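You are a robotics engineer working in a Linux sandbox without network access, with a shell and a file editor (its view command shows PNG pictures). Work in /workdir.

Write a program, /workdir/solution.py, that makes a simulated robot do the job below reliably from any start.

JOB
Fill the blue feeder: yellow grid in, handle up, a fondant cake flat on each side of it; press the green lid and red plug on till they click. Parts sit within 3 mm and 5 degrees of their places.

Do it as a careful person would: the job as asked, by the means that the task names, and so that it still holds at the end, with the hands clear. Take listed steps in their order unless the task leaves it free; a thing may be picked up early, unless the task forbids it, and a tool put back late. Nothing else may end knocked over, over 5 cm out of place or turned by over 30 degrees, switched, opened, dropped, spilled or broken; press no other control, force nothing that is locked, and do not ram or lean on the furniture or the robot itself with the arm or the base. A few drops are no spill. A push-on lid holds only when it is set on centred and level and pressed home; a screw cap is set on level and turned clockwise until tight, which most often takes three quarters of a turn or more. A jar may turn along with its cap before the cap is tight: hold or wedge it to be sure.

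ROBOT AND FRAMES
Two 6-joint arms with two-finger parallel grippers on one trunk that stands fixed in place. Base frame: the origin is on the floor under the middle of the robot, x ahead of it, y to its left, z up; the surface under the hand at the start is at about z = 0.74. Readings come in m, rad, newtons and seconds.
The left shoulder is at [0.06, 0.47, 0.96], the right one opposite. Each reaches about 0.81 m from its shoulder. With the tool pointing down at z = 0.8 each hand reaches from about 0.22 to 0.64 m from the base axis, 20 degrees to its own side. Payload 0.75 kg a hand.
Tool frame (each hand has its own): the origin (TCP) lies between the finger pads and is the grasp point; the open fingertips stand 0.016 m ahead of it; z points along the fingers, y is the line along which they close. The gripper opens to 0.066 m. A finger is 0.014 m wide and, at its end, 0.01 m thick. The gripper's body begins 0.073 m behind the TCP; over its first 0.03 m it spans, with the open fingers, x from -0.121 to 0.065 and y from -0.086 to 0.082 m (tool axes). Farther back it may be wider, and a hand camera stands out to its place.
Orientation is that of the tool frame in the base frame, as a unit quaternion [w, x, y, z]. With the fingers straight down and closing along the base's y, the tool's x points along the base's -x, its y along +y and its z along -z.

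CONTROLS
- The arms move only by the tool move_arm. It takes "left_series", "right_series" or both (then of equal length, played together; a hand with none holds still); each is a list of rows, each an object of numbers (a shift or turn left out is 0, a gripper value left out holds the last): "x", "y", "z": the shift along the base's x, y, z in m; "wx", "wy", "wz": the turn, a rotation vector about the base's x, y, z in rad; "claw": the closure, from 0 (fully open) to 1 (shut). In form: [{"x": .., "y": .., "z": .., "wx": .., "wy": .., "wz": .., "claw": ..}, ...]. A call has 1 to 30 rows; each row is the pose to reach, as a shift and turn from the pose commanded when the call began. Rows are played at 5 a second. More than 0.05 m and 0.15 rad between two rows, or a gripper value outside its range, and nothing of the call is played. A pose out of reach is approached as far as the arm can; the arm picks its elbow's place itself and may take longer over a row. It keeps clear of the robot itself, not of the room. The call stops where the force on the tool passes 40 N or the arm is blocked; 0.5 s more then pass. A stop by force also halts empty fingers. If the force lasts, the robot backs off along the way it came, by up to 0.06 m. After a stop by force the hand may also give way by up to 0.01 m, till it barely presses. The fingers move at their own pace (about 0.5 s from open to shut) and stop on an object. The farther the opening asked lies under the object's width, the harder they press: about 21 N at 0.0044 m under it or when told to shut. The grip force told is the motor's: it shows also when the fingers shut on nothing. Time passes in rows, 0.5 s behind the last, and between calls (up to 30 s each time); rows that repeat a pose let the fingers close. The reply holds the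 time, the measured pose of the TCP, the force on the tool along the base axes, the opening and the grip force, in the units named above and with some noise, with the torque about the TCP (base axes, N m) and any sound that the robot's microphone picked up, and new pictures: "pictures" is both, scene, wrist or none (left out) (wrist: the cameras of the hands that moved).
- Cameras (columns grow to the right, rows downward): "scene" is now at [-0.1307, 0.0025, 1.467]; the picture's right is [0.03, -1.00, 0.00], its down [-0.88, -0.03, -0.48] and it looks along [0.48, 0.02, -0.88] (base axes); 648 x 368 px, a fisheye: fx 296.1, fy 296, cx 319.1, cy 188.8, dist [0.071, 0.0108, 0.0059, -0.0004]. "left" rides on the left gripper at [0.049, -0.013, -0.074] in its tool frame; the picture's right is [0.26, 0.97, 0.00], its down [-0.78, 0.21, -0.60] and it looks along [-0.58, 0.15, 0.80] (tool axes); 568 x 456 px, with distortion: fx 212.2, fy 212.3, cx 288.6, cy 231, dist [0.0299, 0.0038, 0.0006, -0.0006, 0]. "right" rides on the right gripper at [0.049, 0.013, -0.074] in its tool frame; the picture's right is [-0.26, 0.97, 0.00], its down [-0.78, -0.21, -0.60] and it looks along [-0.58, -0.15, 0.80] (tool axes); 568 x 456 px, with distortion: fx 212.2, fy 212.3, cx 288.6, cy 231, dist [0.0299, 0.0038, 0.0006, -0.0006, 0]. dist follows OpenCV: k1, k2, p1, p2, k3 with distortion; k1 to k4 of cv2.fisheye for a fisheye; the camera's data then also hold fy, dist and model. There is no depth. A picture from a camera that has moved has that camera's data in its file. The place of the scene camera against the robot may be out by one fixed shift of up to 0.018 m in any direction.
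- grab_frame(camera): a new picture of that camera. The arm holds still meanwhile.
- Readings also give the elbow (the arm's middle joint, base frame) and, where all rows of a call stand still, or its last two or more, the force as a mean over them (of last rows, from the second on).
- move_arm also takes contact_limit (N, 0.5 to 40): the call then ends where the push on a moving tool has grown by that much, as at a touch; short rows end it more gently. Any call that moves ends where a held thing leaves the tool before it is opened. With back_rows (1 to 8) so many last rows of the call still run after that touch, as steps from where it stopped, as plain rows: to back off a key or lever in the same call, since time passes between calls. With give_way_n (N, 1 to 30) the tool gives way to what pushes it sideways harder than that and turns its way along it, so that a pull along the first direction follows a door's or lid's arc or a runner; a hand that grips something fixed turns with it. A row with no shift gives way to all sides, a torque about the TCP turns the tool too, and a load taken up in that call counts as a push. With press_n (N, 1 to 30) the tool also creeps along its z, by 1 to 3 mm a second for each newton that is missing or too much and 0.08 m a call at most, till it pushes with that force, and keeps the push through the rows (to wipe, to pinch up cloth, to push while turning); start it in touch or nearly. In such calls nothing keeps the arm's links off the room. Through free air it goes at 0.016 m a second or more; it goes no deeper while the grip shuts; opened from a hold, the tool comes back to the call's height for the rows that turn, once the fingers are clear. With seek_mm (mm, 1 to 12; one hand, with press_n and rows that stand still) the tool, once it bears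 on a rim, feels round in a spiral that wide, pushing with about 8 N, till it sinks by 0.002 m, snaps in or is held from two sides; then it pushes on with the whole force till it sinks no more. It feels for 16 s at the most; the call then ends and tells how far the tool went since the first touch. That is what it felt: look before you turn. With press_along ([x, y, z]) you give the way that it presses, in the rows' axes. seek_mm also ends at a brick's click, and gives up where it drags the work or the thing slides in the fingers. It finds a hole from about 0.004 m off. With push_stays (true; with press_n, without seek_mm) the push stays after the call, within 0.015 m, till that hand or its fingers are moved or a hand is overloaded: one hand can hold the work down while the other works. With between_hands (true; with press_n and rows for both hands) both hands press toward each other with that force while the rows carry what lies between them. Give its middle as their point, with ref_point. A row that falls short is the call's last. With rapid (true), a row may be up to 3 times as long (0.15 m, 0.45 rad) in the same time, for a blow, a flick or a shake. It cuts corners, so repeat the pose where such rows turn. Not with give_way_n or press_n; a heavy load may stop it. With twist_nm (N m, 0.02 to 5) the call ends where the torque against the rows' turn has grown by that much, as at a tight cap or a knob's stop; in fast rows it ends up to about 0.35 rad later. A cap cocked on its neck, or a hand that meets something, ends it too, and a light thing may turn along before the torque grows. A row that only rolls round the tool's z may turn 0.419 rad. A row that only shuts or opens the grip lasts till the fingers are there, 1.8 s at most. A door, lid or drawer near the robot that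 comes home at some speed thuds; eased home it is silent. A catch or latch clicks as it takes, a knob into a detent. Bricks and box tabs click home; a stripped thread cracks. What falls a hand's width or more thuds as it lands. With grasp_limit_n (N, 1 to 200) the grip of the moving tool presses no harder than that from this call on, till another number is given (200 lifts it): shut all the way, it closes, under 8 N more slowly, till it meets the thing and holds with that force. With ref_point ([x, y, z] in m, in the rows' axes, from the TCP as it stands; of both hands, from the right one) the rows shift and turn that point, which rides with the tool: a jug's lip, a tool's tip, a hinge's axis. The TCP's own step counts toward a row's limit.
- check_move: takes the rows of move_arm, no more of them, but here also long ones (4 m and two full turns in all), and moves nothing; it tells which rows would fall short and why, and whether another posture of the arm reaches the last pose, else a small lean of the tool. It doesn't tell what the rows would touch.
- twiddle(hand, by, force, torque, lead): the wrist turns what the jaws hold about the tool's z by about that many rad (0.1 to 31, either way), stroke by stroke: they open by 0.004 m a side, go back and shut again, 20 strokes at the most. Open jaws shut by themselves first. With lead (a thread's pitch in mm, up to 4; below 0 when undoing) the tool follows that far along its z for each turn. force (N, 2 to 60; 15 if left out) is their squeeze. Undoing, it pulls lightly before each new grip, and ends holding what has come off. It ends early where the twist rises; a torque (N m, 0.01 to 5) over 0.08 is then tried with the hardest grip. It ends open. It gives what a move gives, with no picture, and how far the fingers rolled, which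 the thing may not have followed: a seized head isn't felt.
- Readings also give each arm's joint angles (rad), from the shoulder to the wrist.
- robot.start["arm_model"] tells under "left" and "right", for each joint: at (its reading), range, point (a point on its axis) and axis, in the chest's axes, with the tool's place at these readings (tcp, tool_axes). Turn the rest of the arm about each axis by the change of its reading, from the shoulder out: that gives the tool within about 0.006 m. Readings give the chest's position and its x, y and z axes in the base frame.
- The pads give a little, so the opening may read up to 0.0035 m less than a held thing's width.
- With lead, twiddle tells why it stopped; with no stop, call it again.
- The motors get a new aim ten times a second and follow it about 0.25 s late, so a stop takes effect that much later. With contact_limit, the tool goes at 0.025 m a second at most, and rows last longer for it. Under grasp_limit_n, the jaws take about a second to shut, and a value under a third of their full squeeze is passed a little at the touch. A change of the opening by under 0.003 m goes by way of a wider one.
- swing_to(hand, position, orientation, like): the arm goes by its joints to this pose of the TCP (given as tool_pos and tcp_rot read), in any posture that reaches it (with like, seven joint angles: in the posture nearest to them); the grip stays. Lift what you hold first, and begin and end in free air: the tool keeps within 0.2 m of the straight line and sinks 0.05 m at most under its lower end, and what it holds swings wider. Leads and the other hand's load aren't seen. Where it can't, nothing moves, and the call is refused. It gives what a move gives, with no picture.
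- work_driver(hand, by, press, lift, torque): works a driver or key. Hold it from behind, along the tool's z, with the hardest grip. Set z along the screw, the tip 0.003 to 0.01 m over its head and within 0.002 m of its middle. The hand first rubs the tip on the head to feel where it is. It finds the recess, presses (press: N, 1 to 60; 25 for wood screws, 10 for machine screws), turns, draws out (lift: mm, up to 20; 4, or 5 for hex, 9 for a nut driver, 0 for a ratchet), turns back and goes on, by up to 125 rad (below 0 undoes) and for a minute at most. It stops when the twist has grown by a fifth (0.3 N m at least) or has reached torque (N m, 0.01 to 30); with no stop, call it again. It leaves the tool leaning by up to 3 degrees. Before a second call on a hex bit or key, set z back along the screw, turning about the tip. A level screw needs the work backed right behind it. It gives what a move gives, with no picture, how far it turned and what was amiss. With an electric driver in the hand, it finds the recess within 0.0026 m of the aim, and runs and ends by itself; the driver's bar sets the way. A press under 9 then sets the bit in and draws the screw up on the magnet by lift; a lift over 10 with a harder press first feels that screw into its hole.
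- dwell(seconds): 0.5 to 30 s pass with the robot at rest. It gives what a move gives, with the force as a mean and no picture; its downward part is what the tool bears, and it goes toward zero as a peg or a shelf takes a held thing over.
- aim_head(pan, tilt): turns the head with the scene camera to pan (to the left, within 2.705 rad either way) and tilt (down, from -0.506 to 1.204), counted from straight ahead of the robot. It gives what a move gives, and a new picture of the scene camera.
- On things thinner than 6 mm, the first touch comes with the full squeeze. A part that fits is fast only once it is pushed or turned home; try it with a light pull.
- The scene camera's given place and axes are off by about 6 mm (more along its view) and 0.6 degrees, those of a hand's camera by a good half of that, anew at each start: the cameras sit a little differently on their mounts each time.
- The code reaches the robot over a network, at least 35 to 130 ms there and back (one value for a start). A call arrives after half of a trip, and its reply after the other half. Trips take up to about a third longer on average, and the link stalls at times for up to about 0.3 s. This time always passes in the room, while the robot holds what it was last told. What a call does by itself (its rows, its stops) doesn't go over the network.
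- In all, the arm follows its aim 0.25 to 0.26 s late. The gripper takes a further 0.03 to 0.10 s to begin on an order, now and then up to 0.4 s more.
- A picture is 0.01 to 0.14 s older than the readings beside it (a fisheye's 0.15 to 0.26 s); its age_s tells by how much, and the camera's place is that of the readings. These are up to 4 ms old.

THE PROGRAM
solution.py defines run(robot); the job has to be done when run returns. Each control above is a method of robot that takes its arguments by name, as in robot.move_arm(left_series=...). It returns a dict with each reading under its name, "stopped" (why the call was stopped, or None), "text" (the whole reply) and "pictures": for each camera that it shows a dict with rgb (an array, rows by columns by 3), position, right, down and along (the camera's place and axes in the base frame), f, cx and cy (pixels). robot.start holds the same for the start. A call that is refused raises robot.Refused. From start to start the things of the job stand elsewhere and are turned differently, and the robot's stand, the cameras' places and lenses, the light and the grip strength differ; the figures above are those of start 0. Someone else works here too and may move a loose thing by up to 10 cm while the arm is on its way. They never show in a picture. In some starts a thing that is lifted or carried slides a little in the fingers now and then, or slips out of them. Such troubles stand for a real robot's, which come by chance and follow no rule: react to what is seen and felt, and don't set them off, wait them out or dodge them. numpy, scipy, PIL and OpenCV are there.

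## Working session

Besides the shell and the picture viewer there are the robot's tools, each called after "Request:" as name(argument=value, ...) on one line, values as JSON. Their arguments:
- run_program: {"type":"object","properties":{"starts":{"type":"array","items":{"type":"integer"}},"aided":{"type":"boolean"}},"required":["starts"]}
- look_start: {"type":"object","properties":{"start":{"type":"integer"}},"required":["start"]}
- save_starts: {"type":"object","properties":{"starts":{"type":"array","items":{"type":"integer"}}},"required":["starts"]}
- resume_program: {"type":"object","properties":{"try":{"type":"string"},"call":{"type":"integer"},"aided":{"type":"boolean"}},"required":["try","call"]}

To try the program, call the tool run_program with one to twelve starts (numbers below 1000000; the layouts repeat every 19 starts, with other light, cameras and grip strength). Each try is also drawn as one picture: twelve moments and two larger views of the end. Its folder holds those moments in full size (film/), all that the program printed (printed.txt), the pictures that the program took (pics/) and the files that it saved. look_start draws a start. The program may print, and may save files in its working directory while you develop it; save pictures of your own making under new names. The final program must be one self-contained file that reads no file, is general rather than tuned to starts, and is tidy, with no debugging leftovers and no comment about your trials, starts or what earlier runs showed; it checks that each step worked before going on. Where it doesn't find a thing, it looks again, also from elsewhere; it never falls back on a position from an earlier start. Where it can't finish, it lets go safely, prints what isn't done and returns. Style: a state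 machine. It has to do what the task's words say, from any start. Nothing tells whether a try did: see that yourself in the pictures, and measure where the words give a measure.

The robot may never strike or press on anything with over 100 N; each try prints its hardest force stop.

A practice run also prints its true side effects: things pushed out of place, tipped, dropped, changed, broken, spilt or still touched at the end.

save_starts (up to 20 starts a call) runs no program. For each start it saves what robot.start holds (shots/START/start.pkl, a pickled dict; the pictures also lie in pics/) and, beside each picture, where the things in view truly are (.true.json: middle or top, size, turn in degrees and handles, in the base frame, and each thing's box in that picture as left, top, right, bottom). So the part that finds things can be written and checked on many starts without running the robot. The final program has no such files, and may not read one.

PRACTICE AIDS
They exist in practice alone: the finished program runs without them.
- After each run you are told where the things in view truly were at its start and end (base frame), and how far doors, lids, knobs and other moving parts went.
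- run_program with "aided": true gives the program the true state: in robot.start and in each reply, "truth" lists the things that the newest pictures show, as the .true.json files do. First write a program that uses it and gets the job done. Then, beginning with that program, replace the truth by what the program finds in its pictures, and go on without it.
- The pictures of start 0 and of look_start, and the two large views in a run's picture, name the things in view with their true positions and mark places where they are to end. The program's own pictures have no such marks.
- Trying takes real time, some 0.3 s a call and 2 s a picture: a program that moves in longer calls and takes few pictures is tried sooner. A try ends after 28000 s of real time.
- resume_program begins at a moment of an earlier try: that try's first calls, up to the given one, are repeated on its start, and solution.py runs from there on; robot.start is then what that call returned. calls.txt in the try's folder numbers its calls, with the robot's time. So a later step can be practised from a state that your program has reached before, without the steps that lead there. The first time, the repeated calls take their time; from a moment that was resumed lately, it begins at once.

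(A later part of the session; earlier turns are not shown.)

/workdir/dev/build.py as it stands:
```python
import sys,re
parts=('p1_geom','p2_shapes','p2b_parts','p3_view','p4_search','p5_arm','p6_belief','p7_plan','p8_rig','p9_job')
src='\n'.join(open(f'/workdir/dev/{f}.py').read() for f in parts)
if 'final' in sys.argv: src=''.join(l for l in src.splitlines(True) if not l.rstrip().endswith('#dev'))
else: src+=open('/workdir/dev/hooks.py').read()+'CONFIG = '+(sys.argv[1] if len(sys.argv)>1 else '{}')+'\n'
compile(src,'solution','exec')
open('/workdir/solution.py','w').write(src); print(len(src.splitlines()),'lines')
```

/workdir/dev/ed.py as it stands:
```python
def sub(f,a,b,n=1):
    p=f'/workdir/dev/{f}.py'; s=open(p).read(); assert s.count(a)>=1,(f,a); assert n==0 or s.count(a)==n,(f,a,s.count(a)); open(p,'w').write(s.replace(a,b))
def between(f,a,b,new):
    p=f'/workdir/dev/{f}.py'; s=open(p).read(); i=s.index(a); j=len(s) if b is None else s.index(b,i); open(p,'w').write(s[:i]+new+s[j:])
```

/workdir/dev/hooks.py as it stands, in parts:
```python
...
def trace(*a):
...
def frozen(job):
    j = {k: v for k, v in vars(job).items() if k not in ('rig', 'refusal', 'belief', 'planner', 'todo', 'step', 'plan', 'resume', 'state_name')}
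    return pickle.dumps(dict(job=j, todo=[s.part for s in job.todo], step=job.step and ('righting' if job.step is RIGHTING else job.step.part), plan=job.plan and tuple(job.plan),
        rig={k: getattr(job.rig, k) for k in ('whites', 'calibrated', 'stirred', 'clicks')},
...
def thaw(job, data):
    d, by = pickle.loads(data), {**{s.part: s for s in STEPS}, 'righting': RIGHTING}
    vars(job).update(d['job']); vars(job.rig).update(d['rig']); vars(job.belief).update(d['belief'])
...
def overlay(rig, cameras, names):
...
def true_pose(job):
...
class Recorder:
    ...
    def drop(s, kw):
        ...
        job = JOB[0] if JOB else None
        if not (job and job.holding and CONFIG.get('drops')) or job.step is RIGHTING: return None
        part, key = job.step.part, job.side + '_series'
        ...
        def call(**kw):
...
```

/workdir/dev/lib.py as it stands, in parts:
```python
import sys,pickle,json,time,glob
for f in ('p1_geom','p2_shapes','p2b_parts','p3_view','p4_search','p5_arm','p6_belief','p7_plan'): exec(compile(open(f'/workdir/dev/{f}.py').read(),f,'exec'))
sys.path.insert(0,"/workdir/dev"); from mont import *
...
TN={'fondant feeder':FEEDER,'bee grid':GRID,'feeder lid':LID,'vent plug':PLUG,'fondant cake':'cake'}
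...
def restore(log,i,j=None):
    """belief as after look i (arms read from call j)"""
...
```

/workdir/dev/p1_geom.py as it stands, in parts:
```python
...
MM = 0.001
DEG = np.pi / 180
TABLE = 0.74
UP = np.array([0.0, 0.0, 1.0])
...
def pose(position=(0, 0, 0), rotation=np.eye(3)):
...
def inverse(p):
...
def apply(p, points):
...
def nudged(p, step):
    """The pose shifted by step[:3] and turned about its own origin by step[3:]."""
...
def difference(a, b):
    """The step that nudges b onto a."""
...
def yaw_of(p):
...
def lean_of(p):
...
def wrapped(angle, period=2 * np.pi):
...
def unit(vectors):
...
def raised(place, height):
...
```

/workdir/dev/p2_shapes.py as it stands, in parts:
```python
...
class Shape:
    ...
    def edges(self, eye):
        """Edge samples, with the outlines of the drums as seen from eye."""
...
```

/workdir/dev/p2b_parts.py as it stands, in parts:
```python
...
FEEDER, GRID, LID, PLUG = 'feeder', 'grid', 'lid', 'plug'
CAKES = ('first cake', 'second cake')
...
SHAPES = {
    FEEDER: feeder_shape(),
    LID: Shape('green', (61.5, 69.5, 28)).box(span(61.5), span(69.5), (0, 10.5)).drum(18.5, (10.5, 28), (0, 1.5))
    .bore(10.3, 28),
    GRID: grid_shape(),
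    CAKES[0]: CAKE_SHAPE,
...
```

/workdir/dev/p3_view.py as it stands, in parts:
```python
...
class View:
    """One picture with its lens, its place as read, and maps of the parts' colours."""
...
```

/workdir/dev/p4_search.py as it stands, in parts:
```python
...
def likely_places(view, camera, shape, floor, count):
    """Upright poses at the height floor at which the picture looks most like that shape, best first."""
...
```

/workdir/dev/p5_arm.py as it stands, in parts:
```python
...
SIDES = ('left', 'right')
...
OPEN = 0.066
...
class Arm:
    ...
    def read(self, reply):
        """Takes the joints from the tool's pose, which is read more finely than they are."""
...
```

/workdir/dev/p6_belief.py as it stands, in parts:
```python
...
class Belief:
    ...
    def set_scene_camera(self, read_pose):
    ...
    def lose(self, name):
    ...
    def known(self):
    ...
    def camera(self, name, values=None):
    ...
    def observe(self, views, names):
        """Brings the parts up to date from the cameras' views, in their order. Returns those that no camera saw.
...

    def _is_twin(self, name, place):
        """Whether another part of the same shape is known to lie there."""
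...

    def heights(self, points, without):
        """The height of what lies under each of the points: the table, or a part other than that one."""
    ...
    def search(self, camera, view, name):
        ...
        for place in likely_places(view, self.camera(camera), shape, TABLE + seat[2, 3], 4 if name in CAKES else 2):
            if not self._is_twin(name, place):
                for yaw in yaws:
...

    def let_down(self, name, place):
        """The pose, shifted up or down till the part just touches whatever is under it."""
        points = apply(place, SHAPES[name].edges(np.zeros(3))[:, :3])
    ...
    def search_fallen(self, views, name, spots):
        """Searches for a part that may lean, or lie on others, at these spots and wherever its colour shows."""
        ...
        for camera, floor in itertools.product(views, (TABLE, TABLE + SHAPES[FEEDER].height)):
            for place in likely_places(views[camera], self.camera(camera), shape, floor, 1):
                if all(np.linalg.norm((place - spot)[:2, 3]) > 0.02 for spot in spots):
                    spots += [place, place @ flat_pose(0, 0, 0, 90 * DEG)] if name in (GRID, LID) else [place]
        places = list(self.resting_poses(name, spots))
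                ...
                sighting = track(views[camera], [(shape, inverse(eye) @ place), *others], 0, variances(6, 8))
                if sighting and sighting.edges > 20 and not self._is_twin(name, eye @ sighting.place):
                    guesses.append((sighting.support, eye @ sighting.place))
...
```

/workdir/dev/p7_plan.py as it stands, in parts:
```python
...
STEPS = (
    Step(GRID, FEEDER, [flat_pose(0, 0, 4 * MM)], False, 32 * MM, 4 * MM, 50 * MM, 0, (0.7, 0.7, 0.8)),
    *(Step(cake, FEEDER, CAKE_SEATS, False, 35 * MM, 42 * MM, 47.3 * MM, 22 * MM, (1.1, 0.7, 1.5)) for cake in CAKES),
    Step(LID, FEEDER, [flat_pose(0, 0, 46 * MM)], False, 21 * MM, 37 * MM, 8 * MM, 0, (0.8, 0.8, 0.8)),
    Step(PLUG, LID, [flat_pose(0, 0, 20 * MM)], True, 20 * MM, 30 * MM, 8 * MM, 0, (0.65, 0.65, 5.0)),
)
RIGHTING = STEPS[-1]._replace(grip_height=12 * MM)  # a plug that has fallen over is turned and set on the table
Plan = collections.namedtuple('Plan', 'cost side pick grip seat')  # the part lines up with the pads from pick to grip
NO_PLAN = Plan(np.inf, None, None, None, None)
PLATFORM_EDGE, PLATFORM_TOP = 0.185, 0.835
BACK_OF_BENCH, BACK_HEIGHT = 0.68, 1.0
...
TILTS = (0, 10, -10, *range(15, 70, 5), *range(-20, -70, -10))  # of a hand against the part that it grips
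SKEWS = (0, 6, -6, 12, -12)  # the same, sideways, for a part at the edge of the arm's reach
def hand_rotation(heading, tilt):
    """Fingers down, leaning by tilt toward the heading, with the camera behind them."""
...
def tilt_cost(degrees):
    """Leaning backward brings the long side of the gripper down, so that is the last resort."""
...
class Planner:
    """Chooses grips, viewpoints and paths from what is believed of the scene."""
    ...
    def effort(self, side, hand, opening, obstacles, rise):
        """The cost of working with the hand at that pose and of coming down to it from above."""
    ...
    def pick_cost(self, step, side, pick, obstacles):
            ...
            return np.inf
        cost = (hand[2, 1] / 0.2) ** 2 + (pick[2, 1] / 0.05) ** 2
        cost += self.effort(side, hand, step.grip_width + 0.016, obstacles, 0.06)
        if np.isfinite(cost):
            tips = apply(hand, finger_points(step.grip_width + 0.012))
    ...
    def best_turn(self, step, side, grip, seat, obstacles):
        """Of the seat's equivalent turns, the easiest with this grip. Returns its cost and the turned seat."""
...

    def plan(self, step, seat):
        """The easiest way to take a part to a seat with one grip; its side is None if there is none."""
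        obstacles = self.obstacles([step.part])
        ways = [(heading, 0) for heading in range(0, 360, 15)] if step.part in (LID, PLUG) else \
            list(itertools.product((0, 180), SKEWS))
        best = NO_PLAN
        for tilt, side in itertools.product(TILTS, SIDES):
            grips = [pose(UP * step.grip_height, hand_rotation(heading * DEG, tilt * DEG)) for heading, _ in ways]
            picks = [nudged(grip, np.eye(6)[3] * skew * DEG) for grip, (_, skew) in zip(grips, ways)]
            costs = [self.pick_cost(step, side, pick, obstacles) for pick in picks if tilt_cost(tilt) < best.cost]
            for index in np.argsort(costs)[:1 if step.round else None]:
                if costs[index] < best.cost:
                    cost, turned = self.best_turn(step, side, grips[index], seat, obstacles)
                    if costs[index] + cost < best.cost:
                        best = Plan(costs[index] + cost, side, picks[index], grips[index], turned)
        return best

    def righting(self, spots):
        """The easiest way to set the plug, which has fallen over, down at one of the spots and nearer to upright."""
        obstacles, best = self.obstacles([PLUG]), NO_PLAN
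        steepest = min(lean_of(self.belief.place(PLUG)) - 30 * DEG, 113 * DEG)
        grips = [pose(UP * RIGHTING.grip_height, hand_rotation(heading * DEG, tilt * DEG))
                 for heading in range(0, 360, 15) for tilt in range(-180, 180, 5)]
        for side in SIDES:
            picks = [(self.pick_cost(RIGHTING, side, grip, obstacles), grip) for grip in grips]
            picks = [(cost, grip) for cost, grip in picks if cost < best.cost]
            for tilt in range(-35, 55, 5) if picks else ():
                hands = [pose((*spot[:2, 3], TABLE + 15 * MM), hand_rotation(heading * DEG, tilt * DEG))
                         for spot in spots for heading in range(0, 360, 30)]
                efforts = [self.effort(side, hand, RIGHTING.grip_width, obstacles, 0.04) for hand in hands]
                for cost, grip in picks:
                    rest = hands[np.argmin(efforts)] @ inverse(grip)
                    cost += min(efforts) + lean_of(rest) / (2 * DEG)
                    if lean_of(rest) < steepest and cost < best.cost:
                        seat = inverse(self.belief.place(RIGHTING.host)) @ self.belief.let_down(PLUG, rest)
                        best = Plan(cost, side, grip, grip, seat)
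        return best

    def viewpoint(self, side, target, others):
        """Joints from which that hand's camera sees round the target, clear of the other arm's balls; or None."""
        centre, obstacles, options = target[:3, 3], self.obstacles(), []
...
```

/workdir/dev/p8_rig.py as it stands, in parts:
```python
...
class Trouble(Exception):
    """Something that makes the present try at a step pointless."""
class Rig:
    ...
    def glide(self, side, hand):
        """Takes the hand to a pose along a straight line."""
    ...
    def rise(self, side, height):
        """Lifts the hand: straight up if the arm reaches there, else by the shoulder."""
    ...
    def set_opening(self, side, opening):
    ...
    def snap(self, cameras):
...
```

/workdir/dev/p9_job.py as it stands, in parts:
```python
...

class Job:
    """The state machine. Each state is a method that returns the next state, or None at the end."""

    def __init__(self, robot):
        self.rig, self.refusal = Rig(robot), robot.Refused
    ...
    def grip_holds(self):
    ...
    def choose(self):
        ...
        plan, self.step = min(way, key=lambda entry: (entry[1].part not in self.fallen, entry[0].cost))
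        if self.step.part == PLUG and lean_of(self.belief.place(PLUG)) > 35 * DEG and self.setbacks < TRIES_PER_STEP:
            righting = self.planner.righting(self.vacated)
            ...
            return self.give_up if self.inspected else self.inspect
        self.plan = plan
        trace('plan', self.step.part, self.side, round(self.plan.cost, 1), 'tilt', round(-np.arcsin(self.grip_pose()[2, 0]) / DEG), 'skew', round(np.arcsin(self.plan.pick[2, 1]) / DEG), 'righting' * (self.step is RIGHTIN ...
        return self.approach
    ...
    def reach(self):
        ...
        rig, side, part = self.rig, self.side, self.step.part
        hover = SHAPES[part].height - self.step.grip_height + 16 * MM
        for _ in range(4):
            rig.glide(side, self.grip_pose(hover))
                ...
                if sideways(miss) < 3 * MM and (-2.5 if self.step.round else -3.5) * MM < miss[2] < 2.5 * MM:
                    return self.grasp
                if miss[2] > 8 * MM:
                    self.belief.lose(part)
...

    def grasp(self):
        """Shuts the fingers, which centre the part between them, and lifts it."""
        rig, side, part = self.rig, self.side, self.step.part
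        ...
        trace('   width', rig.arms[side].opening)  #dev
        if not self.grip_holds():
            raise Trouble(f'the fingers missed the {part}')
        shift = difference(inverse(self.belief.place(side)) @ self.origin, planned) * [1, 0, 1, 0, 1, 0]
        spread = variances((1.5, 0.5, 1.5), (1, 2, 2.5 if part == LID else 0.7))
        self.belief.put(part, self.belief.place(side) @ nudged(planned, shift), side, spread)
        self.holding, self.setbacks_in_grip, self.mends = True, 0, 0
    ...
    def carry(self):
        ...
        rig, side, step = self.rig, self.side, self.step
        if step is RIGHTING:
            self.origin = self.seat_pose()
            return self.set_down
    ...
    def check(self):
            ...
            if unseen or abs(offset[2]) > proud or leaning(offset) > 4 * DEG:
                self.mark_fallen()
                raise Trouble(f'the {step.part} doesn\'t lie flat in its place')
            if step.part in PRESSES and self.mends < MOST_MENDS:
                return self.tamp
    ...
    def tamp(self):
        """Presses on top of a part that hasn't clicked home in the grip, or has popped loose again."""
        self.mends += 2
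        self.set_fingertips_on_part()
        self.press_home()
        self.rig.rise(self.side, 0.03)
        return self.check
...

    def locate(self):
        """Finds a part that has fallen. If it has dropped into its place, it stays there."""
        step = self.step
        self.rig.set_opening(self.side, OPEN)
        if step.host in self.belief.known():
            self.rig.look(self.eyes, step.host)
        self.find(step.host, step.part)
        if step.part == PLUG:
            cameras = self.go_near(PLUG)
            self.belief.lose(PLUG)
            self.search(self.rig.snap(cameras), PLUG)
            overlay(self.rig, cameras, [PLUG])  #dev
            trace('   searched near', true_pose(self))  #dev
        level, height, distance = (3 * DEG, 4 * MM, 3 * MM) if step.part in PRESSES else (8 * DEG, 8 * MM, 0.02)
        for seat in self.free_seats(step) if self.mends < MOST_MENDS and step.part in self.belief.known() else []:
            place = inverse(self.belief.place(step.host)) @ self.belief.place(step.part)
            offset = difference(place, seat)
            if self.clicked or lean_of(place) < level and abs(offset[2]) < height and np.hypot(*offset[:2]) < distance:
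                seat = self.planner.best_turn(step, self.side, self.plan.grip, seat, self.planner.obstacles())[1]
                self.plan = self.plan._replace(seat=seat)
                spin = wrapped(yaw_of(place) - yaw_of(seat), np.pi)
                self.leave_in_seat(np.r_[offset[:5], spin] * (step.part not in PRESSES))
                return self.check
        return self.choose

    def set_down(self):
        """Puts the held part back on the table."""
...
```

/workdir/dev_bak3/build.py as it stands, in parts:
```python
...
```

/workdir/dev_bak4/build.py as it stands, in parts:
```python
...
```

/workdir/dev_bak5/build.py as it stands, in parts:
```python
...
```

```bash
cd /workdir && python3 - <<'E'
exec(open('dev/ed.py').read())
# ---- planning
between('p7_plan',"RIGHTING = STEPS[-1]","PLATFORM_EDGE","""SEATING, RIGHTING, ROLLING = 'seating', 'righting', 'rolling'  # the last two are for parts that have fallen over
Plan = collections.namedtuple('Plan', 'cost purpose side pick grip seat')  # the part turns in the pads from pick to grip
NO_PLAN = Plan(np.inf, None, None, None, None, None)
""")
between('p7_plan',"    def plan(self, step, seat):","    def viewpoint(",'''    def plan(self, step, seat):
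        """The easiest way to take a part to a seat with one grip; its side is None if there is none."""
        obstacles, best = self.obstacles([step.part]), NO_PLAN
        headings, skews = (range(0, 360, 15), [0]) if step.part in (LID, PLUG) else ((0, 180), SKEWS)
        ways = list(itertools.product(headings, skews))
        for tilt, side in itertools.product(TILTS, SIDES):
            grips = [pose(UP * step.grip_height, hand_rotation(heading * DEG, tilt * DEG)) for heading, _ in ways]
            picks = [nudged(grip, np.eye(6)[3] * skew * DEG) for grip, (_, skew) in zip(grips, ways)]
            costs = [self.pick_cost(step, side, pick, obstacles) + (skew / 3) ** 2
                     for pick, (_, skew) in zip(picks, ways) if tilt_cost(tilt) < best.cost]
            for index in np.argsort(costs)[:1 if step.round else None]:
                if costs[index] < best.cost:
                    cost, turned = self.best_turn(step, side, grips[index], seat, obstacles)
                    if costs[index] + cost < best.cost:
                        best = Plan(costs[index] + cost, SEATING, side, picks[index], grips[index], turned)
        return best

    def righting(self, step, spots):
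        """The easiest way to set the plug, which has fallen over, down at one of the spots and nearer to upright."""
        obstacles, best = self.obstacles([PLUG]), NO_PLAN
        steepest = min(lean_of(self.belief.place(PLUG)) - 30 * DEG, 113 * DEG)
        grips = [pose(UP * 12 * MM, hand_rotation(heading * DEG, tilt * DEG))
                 for heading in range(0, 360, 15) for tilt in range(-180, 180, 5)]
        for side in SIDES:
            picks = [(self.pick_cost(step, side, grip, obstacles), grip) for grip in grips]
            picks = [(cost, grip) for cost, grip in picks if cost < best.cost]
            for tilt in range(-35, 55, 5) if picks else ():
                hands = [pose((*spot[:2, 3], TABLE + 15 * MM), hand_rotation(heading * DEG, tilt * DEG))
                         for spot in spots for heading in range(0, 360, 30)]
                efforts = [self.effort(side, hand, step.grip_width, obstacles, 0.04) for hand in hands]
                for cost, grip in picks:
                    rest = hands[np.argmin(efforts)] @ inverse(grip)
                    cost += min(efforts) + lean_of(rest) / (2 * DEG)
                    if lean_of(rest) < steepest and cost < best.cost:
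                        seat = inverse(self.belief.place(step.host)) @ self.belief.let_down(PLUG, rest)
                        best = Plan(cost, RIGHTING, side, grip, grip, seat)
        return best

    def rolling(self, step):
        """The easiest way to roll a cake over from its side, with a finger that pushes it from pick to grip."""
        obstacles, best, place = self.obstacles([step.part]), NO_PLAN, self.belief.place(step.part)
        middle = apply(place, UP * SHAPES[step.part].height / 2)
        for side, heading, tilt, way in itertools.product(SIDES, (0, 180), TILTS, (-1, 1)):
            start = pose(middle + UP * 14 * MM, hand_rotation(yaw_of(place) + heading * DEG, tilt * DEG))
            ahead = way * start[:3, 1]
            end = pose(start[:3, 3] + ahead * 52 * MM + UP * 18 * MM, start[:3, :3])
            landing = np.array([middle + ahead * y + place[:3, 0] * x
                                for x in np.linspace(-0.05, 0.05, 11) for y in np.linspace(0.02, 0.1, 9)])
            cost = self.pick_cost(step, side, inverse(place) @ start, obstacles) if tilt_cost(tilt) < best.cost else np.inf
            if cost < best.cost:
                cost += self.effort(side, end, OPEN, obstacles, 0.04) + 20 * (ahead[0] < -0.5)
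                cost += 100 * (self.belief.heights(landing, step.part) > middle[2] - 15 * MM).mean()
                if cost < best.cost:
                    seat = inverse(self.belief.place(step.host)) @ place
                    best = Plan(cost, ROLLING, side, inverse(place) @ start, inverse(place) @ end, seat)
        return best

''')
sub('p7_plan',"""        cost = (hand[2, 1] / 0.2) ** 2 + (pick[2, 1] / 0.05) ** 2
        cost += self.effort(side, hand, step.grip_width + 0.016, obstacles, 0.06)
""","""        cost = (hand[2, 1] / 0.2) ** 2 + self.effort(side, hand, step.grip_width + 0.016, obstacles, 0.06)
""")
# ---- belief
between('p6_belief',"    def _is_twin(","    def heights(",'''    def _is_twin(self, camera, name, place):
        """Whether that camera sees another part of the same shape, which is known, just there."""
        eye, middle = self.camera(camera)[:3, 3], UP * SHAPES[name].height / 2
        line = unit(apply(place, middle) - eye)
        return any(np.linalg.norm(np.cross(line, apply(self.place(twin), middle) - eye)) < 0.025
                   for twin in self.known() if twin != name and SHAPES[twin] is SHAPES[name])

''')
sub('p6_belief',"if not self._is_twin(name, place):","if not self._is_twin(camera, name, place):")
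sub('p6_belief',"not self._is_twin(name, eye @ sighting.place)","not self._is_twin(camera, name, eye @ sighting.place)")
sub('p6_belief',"""            for place in likely_places(views[camera], self.camera(camera), shape, floor, 1):
                if all(np.linalg.norm((place - spot)[:2, 3]) > 0.02 for spot in spots):
""","""            places = likely_places(views[camera], self.camera(camera), shape, floor, 3)
            for place in [place for place in places if not self._is_twin(camera, name, place)][:1 + (name in CAKES)]:
                if all(np.linalg.norm((place - spot)[:2, 3]) > 0.02 for spot in spots):
""")
E
grep -n "def track" -A60 dev/p3_view.py | head -120; cat dev/lib.py; ls dev
```

```text
206:def track(view, bodies, index, spread):
207-    """Fits one of the bodies to the picture, starting from its pose, which has the covariance spread."""
208-    bodies = list(bodies)
209-    shape, prior = bodies[index]
210-    place, reach, last_rounds, coloured = prior, None, 2, shape.colour not in ('cream', 'pale')
211-    while last_rounds:
212-        bodies[index] = shape, place
213-        points, pixels, normals, kinds = expected_edges(view, bodies, index)
214-        if len(points) < 12:
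215-            return None
216-        if reach is None:
217-            slopes = edge_slopes(view, place, points, normals)[1]
218-            reach = int(np.clip(2 * np.percentile(np.sqrt(((slopes @ spread) * slopes).sum(1)), 75), 4, 36))
219-        offsets, weights, hidden = find_edges(view, shape.colour, pixels, normals, kinds, reach)
220-        bold = kinds <= LIP
221-        if reach > 4 and coloured and (weights[bold] > 0.5).sum() > 25:
222-            weights = weights * bold
223-        weights = weights * (1 - hidden * bold)
224-        spacing = Shape.SPACING * MM * view.focal[0] / np.linalg.norm(apply(place, points), axis=1)
225-        trust = weights * np.minimum(spacing / 4, 1) * np.where(bold, 1.0, 0.4)
226-        place, information, pull, misses = fit_pose(
227-            view, place, prior, spread, points, pixels + normals * offsets[:, None], normals, trust, reach)
228-        last_rounds -= reach == 2
229-        reach = max(2, int(reach * 0.7))
230-    covered = view.sample(view.dark, pixels[:, None] + normals[:, None] * [[-2.5], [2.5]]).max(1) > 0.5
231-    covered |= view.sample(view.maps['black'], (pixels - 2.5 * normals)[:, None])[:, 0] > 0.5
232-    counted = ~covered & (kinds != CREASE)
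233-    matched = (weights > 0.3) & (np.abs(misses) < 1.0)
234-    support = (matched & counted).sum() / (counted.sum() + 5)
235-    if coloured and support > 0.5:
236-        support -= min(spill(view, shape, place), 0.3)
237-    return Sighting(place, information, pull, int(matched.sum()), support)
238-
import sys,pickle,json,time,glob
for f in ('p1_geom','p2_shapes','p2b_parts','p3_view','p4_search','p5_arm','p6_belief','p7_plan'): exec(compile(open(f'/workdir/dev/{f}.py').read(),f,'exec'))
sys.path.insert(0,"/workdir/dev"); from mont import *
np.set_printoptions(precision=2,suppress=True,linewidth=200)
TN={'fondant feeder':FEEDER,'bee grid':GRID,'feeder lid':LID,'vent plug':PLUG,'fondant cake':'cake'}
def draw(view,bodies,s=2,g=.8):
    im=cv2.resize((255*(view.rgb/255)**g).astype(np.uint8),None,fx=s,fy=s,interpolation=cv2.INTER_CUBIC)
    for i in range(len(bodies)):
        try: pts,px,n,k=expected_edges(view,bodies,i)
        except Exception: continue
        for p,kk in zip(px,k): cv2.circle(im,tuple(np.round(((p+.5)*s-.5)*8).astype(int)),7,[(255,0,255),(0,255,0),(0,255,255),(255,0,0)][kk],-1,cv2.LINE_AA,3)
    return im
def restore(log,i,j=None):
    """belief as after look i (arms read from call j)"""
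    arms={h:Arm(h,log[0][2]) for h in SIDES}; B=Belief(arms)
    for a in arms.values(): a.read(log[i if j is None else j][2])
    B.values,B.parents,B.mounts,B.cov=pickle.loads(log[i][3]['belief'])
    return B
def show(d): return '[' + ' '.join('%.1f' % v for v in np.r_[d[:3] / MM, d[3:] / DEG]) + ']'
build.py
cal.py
calls.py
ed.py
hooks.py
jt.py
kin0.py
lib.py
mont.py
ov.py
ov2.py
p1_geom.py
p2_shapes.py
p2b_parts.py
p3_view.py
p4_search.py
p5_arm.py
p6_belief.py
p7_plan.py
p8_rig.py
p9_job.py
q.py
rp.py
t1.py
t10.py
t11.py
t12.py
t13.py
t14.py
t15.py
t16.py
t17.py
t2.py
t3.py
t4.py
t5.py
t6.py
t7.py
t8.py
t9.py
tr.sh
x1.py
x2.py
x3.py
x4.py
xlib.py
```

```bash
cd /workdir && python3 - <<'E'
exec(open('dev/ed.py').read())
between('p7_plan',"    def rolling(self, step):","    def viewpoint(",'''    def rolling(self, step):
        """The easiest way to roll a cake over from its side: a finger pushes it as the hand goes from pick to grip."""
        obstacles, best, place = self.obstacles([step.part]), NO_PLAN, self.belief.place(step.part)
        middle, seat = apply(place, UP * SHAPES[step.part].height / 2), inverse(self.belief.place(step.host)) @ place
        for tilt, side, heading, way in itertools.product(TILTS, SIDES, (0, 180), (-1, 1)):
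            start = pose(middle + UP * 14 * MM, hand_rotation(yaw_of(place) + heading * DEG, tilt * DEG))
            ahead = way * start[:3, 1]
            end = pose(start[:3, 3] + ahead * 56 * MM + UP * 22 * MM, start[:3, :3])
            cost = self.effort(side, end, OPEN, obstacles, 0.04) + 20 * (ahead[0] < -0.5 and middle[0] < 0.36)
            if cost < best.cost:
                landing = np.array([middle + place[:3, 0] * x + ahead * y
                                    for x in np.linspace(-0.05, 0.05, 11) for y in np.linspace(0.02, 0.1, 9)])
                cost += 200 * (self.belief.heights(landing, step.part) > middle[2] - 15 * MM).mean()
                cost += self.pick_cost(step, side, inverse(place) @ start, obstacles)
                if cost < best.cost:
                    best = Plan(cost, ROLLING, side, inverse(place) @ start, inverse(place) @ end, seat)
        return best

''')
between('p9_job',"        if self.step.part == PLUG and lean_of(","        self.plan = plan\n",'''        place = self.belief.place(self.step.part)
        if self.step.part in CAKES and abs(place[2, 1]) > np.sin(47 * DEG):
            plan = self.planner.rolling(self.step)
        if self.step.part == PLUG and lean_of(place) > 35 * DEG:
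            plan = min(plan, self.planner.righting(self.step, self.vacated), key=lambda plan: plan.cost)
        if plan.side is None:
            print(f'choose: no hand can take the {self.step.part} to its place')
            return self.give_up if self.inspected else self.inspect
        self.setbacks += plan.purpose != SEATING
        if self.setbacks > TRIES_PER_STEP:
            return self.give_up
''')
sub('p9_job',"'righting' * (self.step is RIGHTING)","plan.purpose")
sub('p9_job',"""        hover = SHAPES[part].height - self.step.grip_height + 16 * MM
""","""        hover = self.belief.top(part) - self.grip_pose()[2, 3] + 16 * MM
""")
sub('p9_job',"                    return self.grasp\n","                    return self.roll if self.plan.purpose == ROLLING else self.grasp\n")
sub('p9_job',"""    def grasp(self):
""","""    def roll(self):
        \"\"\"Pushes a cake that lies on its side along the arc of its upper edge, till it falls on its flat.\"\"\"
        start, end = self.grip_pose(), self.belief.place(self.step.part) @ self.plan.grip
        self.mark_fallen()
        self.rig.glide(self.side, raised(nudged(start, difference(end, start) / 2), 4 * MM))
        self.rig.glide(self.side, end)
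        self.rig.rise(self.side, 0.06)
        return self.locate

    def grasp(self):
""")
sub('p9_job',"""        if not self.grip_holds():
            raise Trouble(f'the fingers missed the {part}')
""","""        if not self.grip_holds():
            rig.set_opening(side, self.step.grip_width + 0.016)
            self.mark_fallen()
            raise Trouble(f'the fingers missed the {part}')
""")
sub('p9_job',"        if step is RIGHTING:\n","        if self.plan.purpose == RIGHTING:\n")
sub('p9_job',"""                self.mark_fallen()
                raise Trouble(f'the {step.part} doesn\\'t lie flat in its place')
""","""                self.mends += 2
                self.mark_fallen()
                raise Trouble(f'the {step.part} doesn\\'t lie flat in its place')
""")
between('p9_job',"    def locate(self):","    def set_down(self):",'''    def locate(self):
        """Finds a part that has fallen. If it has dropped into its place, it stays there."""
        step = self.step
        self.rig.set_opening(self.side, OPEN)
        if step.host in self.belief.known():
            self.rig.look(self.eyes, step.host)
        self.find(step.host, step.part)
        place = inverse(self.belief.place(step.host)) @ self.belief.place(step.part)
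        for seat in self.free_seats(step) if self.plan.purpose == SEATING and self.mends < MOST_MENDS else []:
            if self.clicked or seems_seated(step.part, place, seat):
                seat = self.planner.best_turn(step, self.side, self.plan.grip, seat, self.planner.obstacles())[1]
                self.plan = self.plan._replace(seat=seat)
                spin = wrapped(yaw_of(place) - yaw_of(seat), np.pi)
                self.leave_in_seat(np.r_[difference(place, seat)[:5], spin] * (step.part not in PRESSES))
                return self.check
        if step.part == PLUG:
            views = self.rig.snap(self.go_near(PLUG))
            self.belief.observe(views, [LID])
            self.belief.lose(PLUG)
            self.search(views, PLUG)
            overlay(self.rig, list(views), [PLUG])  #dev
            trace('   searched near', true_pose(self))  #dev
        return self.choose

''')
sub('p9_job',"""

class Job:
""","""

def seems_seated(part, place, seat):
    \"\"\"Whether a part lies about in a seat. The plug's lean shows poorly from afar, so it doesn't count.\"\"\"
    shift = apply(place, UP * SHAPES[part].height / 2) - apply(seat, UP * SHAPES[part].height / 2)
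    lean, height, distance = {PLUG: (181, 11, 8), LID: (3, 4, 3)}.get(part, (8, 8, 20))
    return lean_of(place) < lean * DEG and abs(shift[2]) < height * MM and np.hypot(*shift[:2]) < distance * MM


class Job:
""")
sub('p6_belief',"""    def let_down(self, name, place):
""","""    def top(self, name):
        return apply(self.place(name), SHAPES[name].edges(np.zeros(3))[:, :3])[:, 2].max()

    def let_down(self, name, place):
""")
sub('hooks',"('righting' if job.step is RIGHTING else job.step.part)","job.step.part")
sub('hooks',"{**{s.part: s for s in STEPS}, 'righting': RIGHTING}","{s.part: s for s in STEPS}")
sub('hooks',"or job.step is RIGHTING: return None","or job.plan.purpose != SEATING: return None")
E
grep -n "righting\|RIGHTING" dev/t*.py | cut -c1-160; cat dev/t13.py | head -40; cat dev/rp.py | head -40
```

```text
dev/t14.py:18:            r=P.righting(spots) if lean>35 else NO_PLAN
exec(open('/workdir/dev/lib.py').read())
# replays the checks of cakes
NOTES=[]
def note(camera,name,s,surprise): NOTES.append(f'{camera[0]}{camera[-1]*(camera[-1]==chr(33))}:{name[:4]} ' + (f'{s.support:.2f}/{s.edges}/{surprise:.0f}' if s else '-'))
E=[]
for run in sys.argv[1:]:
  log=pickle.load(open(f'runs/{run}/log.pkl','rb'))
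  if run.startswith('019'): log[0]=pickle.load(open('runs/018_start27/log.pkl','rb'))[0]
  whites={c:View(p).white for c,p in log[0][2]['pictures'].items()}
  for i,(_,kw,rep,ex) in enumerate(log):
    names=ex.get('names',())
    if len(names)!=2 or names[0]!=FEEDER or names[1] not in CAKES or not rep.get('truth'): continue
    cake=names[1]; B=restore(log,i)
    if B.parents[cake]!=FEEDER or (run.startswith('019') and i not in (1,4,41,43,65,67,84,86,107)): continue
    inh=B.values[cake]; seat=flat_pose(0,np.sign(inh[1,3])*.0315,.0067,np.round(yaw_of(inh)/np.pi)*np.pi)
    B.put(cake,B.place(FEEDER)@seat,FEEDER,variances((2.5,2.5,.3),(.3,.3,2))); B.loosen(FEEDER,variances((3,3,0),(0,0,2)))
    for s in SIDES: B.doubt_arm(s,BACKLASH)
    B.observe({c:View(rep['pictures'][c],whites[c]) for c in ex['bodies']},[FEEDER,cake])
    T=rep['truth']; h=[t for t in T if t['name']=='fondant feeder'][0]; mine=yaw_of(B.place(FEEDER)); yaw=mine+wrapped(h['yaw']*DEG-mine,np.pi)
    tr=min((turn(-UP*yaw)@(np.array(p['centre'])-h['centre'])-seat[:3,3] for p in T if 'cake' in p['name']),key=lambda o:np.hypot(*o[:2]))
    d=difference(B.values[cake],seat); E.append((d[:2]-tr[:2])*1e3)
    print(run,i,show(d),tr[:2]*1e3,E[-1],'  '.join(n for n in NOTES if 'feed' not in n)); NOTES.clear()
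print(np.sqrt((np.array(E)**2).mean(0)))
exec(open('/workdir/dev/lib.py').read())
# replays the looks of the stretches in which a part is held over its host; prints estimate minus truth in the host's axes
NOTES=[]
def note(camera,name,s,surprise): NOTES.append(f'{camera[0]}{camera[-1]*(camera[-1]==chr(33))}:{name[:4]} ' + (f'{s.support:.2f}/{s.edges}/{surprise:.0f}' if s else '-'))
exec(os.environ.get('PATCH','')) if (os:=__import__('os')) else 0
E={}
for run in [a for a in sys.argv[1:] if a[0]!='-']:
  log=pickle.load(open(f'runs/{run}/log.pkl','rb')); B=None; last=None
  for i,(name,kw,rep,ex) in enumerate(log):
    if B is not None:
        for side,arm in B.arms.items():
            q=arm.joints; arm.read(rep); B.doubt_arm(side,DRIFT*np.sqrt(np.abs(arm.joints-q).max()))
            if kw.get(side+'_series') and not kw.get('pictures'): stirred.add(side)
    if 'belief' not in ex: continue
    names=ex['names']; parents=pickle.loads(ex['belief'])[1]
    if B is not None and len(names)==2 and parents[names[0]] in SIDES and B.parents[names[0]] in SIDES:
        part,host=names; side=parents[part]
        B.loosen('scene',variances(.1,.01))
        for s in SIDES: B.doubt_arm(s,BACKLASH*(1 if s in stirred else .15))
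        if part not in CAKES and (inverse(B.place(host))@B.place(part))[2,3]<{GRID:.05,LID:.053,PLUG:.027}[part]:
            B.loosen(B.root(host),variances((1.5,1.5,0),(0,0,1))); B.loosen(part,variances(.5,1))
        stirred=set(); t0=time.time()
        B.observe({c:View(rep['pictures'][c],whites.get(c)) for c in (other(side),'scene',side) if c in rep['pictures']},names)
        T=rep.get('truth') or []
        hs=[t for t in T if TN.get(t['name'])==host]; ps=[t for t in T if TN.get(t['name'],'-') in part]
        def rel(P): 
            return (inverse(P[host])@P[part]@pose(UP*{GRID:.0225,LID:.014,PLUG:.0115}.get(part,.019)))[:3,3]
        new=rel({n:B.place(n) for n in names}); old=rel(ex['places']); txt=''
        if hs and ps:
            h=hs[0]; mine=yaw_of(B.place(host)); yaw=mine+wrapped(h['yaw']*DEG-mine,np.pi)*(host==FEEDER)
            tr=min((turn(-UP*yaw)@(np.array(p['centre'])-h['centre']) for p in ps),key=lambda o:np.hypot(*(o-new)[:2]))
            E.setdefault(part[-4:],[]).append(np.r_[(new-tr)[:2],(old-tr)[:2]]*1e3); txt=f'new {E[part[-4:]][-1][:2]} old {E[part[-4:]][-1][2:]}'
        if '-v' in sys.argv: print(i,txt,'  '.join(NOTES),'%.1fs'%(time.time()-t0))
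        NOTES.clear()
    else:
        B=restore(log,i); B.lost=ex['lost']; stirred=set()
        whites={c:View(p).white for c,p in log[0][2]['pictures'].items()}
for k,e in E.items(): e=np.array(e); print(k,len(e),'rms new/old',np.sqrt((e**2).mean(0)),'mean',e.mean(0),'max',np.abs(e).max(0))
```

```bash
cd /workdir && sed -i 's/P.righting(spots)/P.righting(STEPS[-1],spots)/' dev/t14.py && cat > dev/t18.py <<'E'
exec(open('/workdir/dev/lib.py').read())
# replays searches for a fallen part: RUN part call...
NOTES=[]
def note(camera,name,s,surprise): NOTES.append(name if camera=='?' else '')
log=pickle.load(open(f'runs/{sys.argv[1]}/log.pkl','rb')); part=sys.argv[2]
whites={c:View(p).white for c,p in log[0][2]['pictures'].items()}
for i in map(int,sys.argv[3:]):
    j=max(k for k in range(i) if 'belief' in log[k][3])
    B=restore(log,j,i); B.lost=set(log[j][3]['lost'])|{part}
    if log[i][0]=='aim_head': B.set_scene_camera(View(log[i][2]['pictures']['scene']).read_pose)
    views={c:View(p,whites[c]) for c,p in log[i][2]['pictures'].items()}
    t=time.time(); ok=B.search_fallen(views,part,[B.place(part)]); p=B.place(part)
    print(i,ok,'%.0fs'%(time.time()-t),apply(p,UP*SHAPES[part].height/2)*1e3,'lean',round(lean_of(p)/DEG),'yaw',round(yaw_of(p)/DEG),[(t['centre'],t.get('tilt'),t['yaw']) for t in log[i][2]['truth'] if TN.get(t['name'],'-') in part])
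    print('    ',*NOTES); NOTES.clear()
    if ok and part in CAKES and abs(p[2,1])>.73:
        t=time.time(); pl=Planner(B).rolling([s for s in STEPS if s.part==part][0]); print('   roll',pl.cost,pl.side,(p@pl.pick)[:3,3],(p@pl.grip)[:3,3],(p@pl.pick)[:3,2],'%.1fs'%(time.time()-t))
E
python3 dev/t18.py 027_start82 "second cake" 159 163 170 173 180
```

```text
159 True 33s [425.09 231.86 762.27] lean 89 yaw 151 [([0.417, 0.229, 0.761], 90, 151.0), ([0.419, 0.096, 0.766], 0, 76.0)]
     second cake[416.0 214.5 21.8 28.5 110.3 112.5]0.79 second cake[434.1 248.0 22.5 -28.1 -111.9 110.5]0.72 second cake[421.3 227.9 7.1 0.8 3.8 151.0]0.66 second cake[415.9 215.3 21.9 27.9 109.6 111.7]0.90 second cake[430.3 235.4 0.1 -0.0 -0.0 151.5]0.61 second cake[422.7 228.9 6.2 1.9 1.3 151.6]0.61 second cake[424.7 229.5 0.1 0.0 0.0 150.9]0.58 second cake[434.5 234.3 -10.3 1.2 3.1 151.5]0.36
   roll 0.0002301373693116983 left [0.43 0.23 0.78] [0.45 0.28 0.8 ] [ 0. -0. -1.] 0.2s
163 True 5s [435.76 233.73 763.2 ] lean 28 yaw 151 [([0.417, 0.229, 0.761], 90, 151.0), ([0.419, 0.096, 0.766], 0, 76.0)]
     second cake[440.4 241.3 6.4 -11.1 -35.9 147.4]0.36 second cake[431.8 224.3 5.6 10.5 48.6 142.7]0.27 second cake[426.2 216.1 18.4 27.7 109.2 113.1]0.25 second cake[445.5 250.0 18.8 -29.7 -113.9 109.1]0.23 second cake[434.5 229.2 17.8 15.4 65.4 136.9]0.19 second cake[433.1 228.2 0.0 -0.0 0.0 150.8]0.28 second cake[437.1 231.4 0.0 -0.0 0.0 150.8]0.26 second cake[447.5 252.4 17.5 -16.0 -47.8 143.3]0.20
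170 False 24s [392.99  87.08 818.06] lean 29 yaw 77 [([0.417, 0.229, 0.761], 90, 151.0), ([0.419, 0.096, 0.766], 0, 76.0)]
     second cake[408.5 95.9 71.7 -35.7 -36.7 71.9]0.00 second cake[381.4 100.9 74.3 38.1 23.9 77.4]0.00 second cake[398.9 96.0 65.3 -20.8 -10.6 72.8]0.12 second cake[332.9 -225.7 16.9 89.3 5.9 4.7]0.00 second cake[335.9 -248.7 -1.5 -12.6 -0.2 6.2]0.00 second cake[324.2 -351.2 4.5 4.8 14.9 107.0]0.00 second cake[337.7 -264.1 17.9 -93.8 -4.5 4.7]0.00 second cake[309.3 -355.8 21.6 57.1 82.4 80.2]0.00
173 True 5s [436.02 233.44 763.34] lean 27 yaw 151 [([0.417, 0.229, 0.761], 90, 151.0), ([0.419, 0.096, 0.766], 0, 76.0)]
     second cake[440.6 240.9 6.5 -11.2 -35.4 147.5]0.32 second cake[432.7 224.1 5.9 12.0 50.4 142.1]0.27 second cake[434.5 229.2 17.8 15.3 65.2 136.9]0.19 second cake[426.2 216.0 18.4 27.6 109.7 113.0]0.23 second cake[445.5 250.0 18.7 -29.8 -113.9 109.3]0.23 second cake[437.1 231.3 0.0 -0.0 0.0 151.2]0.23 second cake[433.1 228.2 0.0 -0.0 0.0 151.0]0.23 second cake[447.3 252.2 17.3 -16.0 -47.2 143.5]0.17
180 False 24s [394.99  87.14 814.74] lean 33 yaw 75 [([0.417, 0.229, 0.761], 90, 151.0), ([0.419, 0.096, 0.766], 0, 76.0)]
     second cake[706.2 -349.1 -9.6 26.5 9.3 160.3]0.11 second cake[387.8 86.9 55.3 19.3 14.2 75.4]0.00 second cake[358.4 -341.0 9.4 -19.9 12.3 159.6]0.00 second cake[352.8 -346.5 8.6 -0.1 36.4 160.9]0.00 second cake[379.7 91.3 72.7 87.1 67.9 53.0]0.00 second cake[357.5 -317.5 20.9 -15.0 -119.6 121.7]0.00 second cake[465.0 110.6 84.0 13.2 -20.7 79.2]0.00 second cake[347.6 -355.5 20.5 16.8 121.8 112.6]0.00
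```

```bash
cd /workdir && python3 dev/build.py "{'drops':{'grid':['any'],'cake':['any'],'lid':['near'],'plug':['near']},'seed':2}" && python3 -m pyflakes solution.py 2>/dev/null | head; awk 'length>120 && !/#dev/' dev/p*.py
```

```text
2047 lines
Plan = collections.namedtuple('Plan', 'cost purpose side pick grip seat')  # the part turns in the pads from pick to grip
        """Slides a cake to its place with the fingertips, which hold its top better than the grid does its underside."""
```

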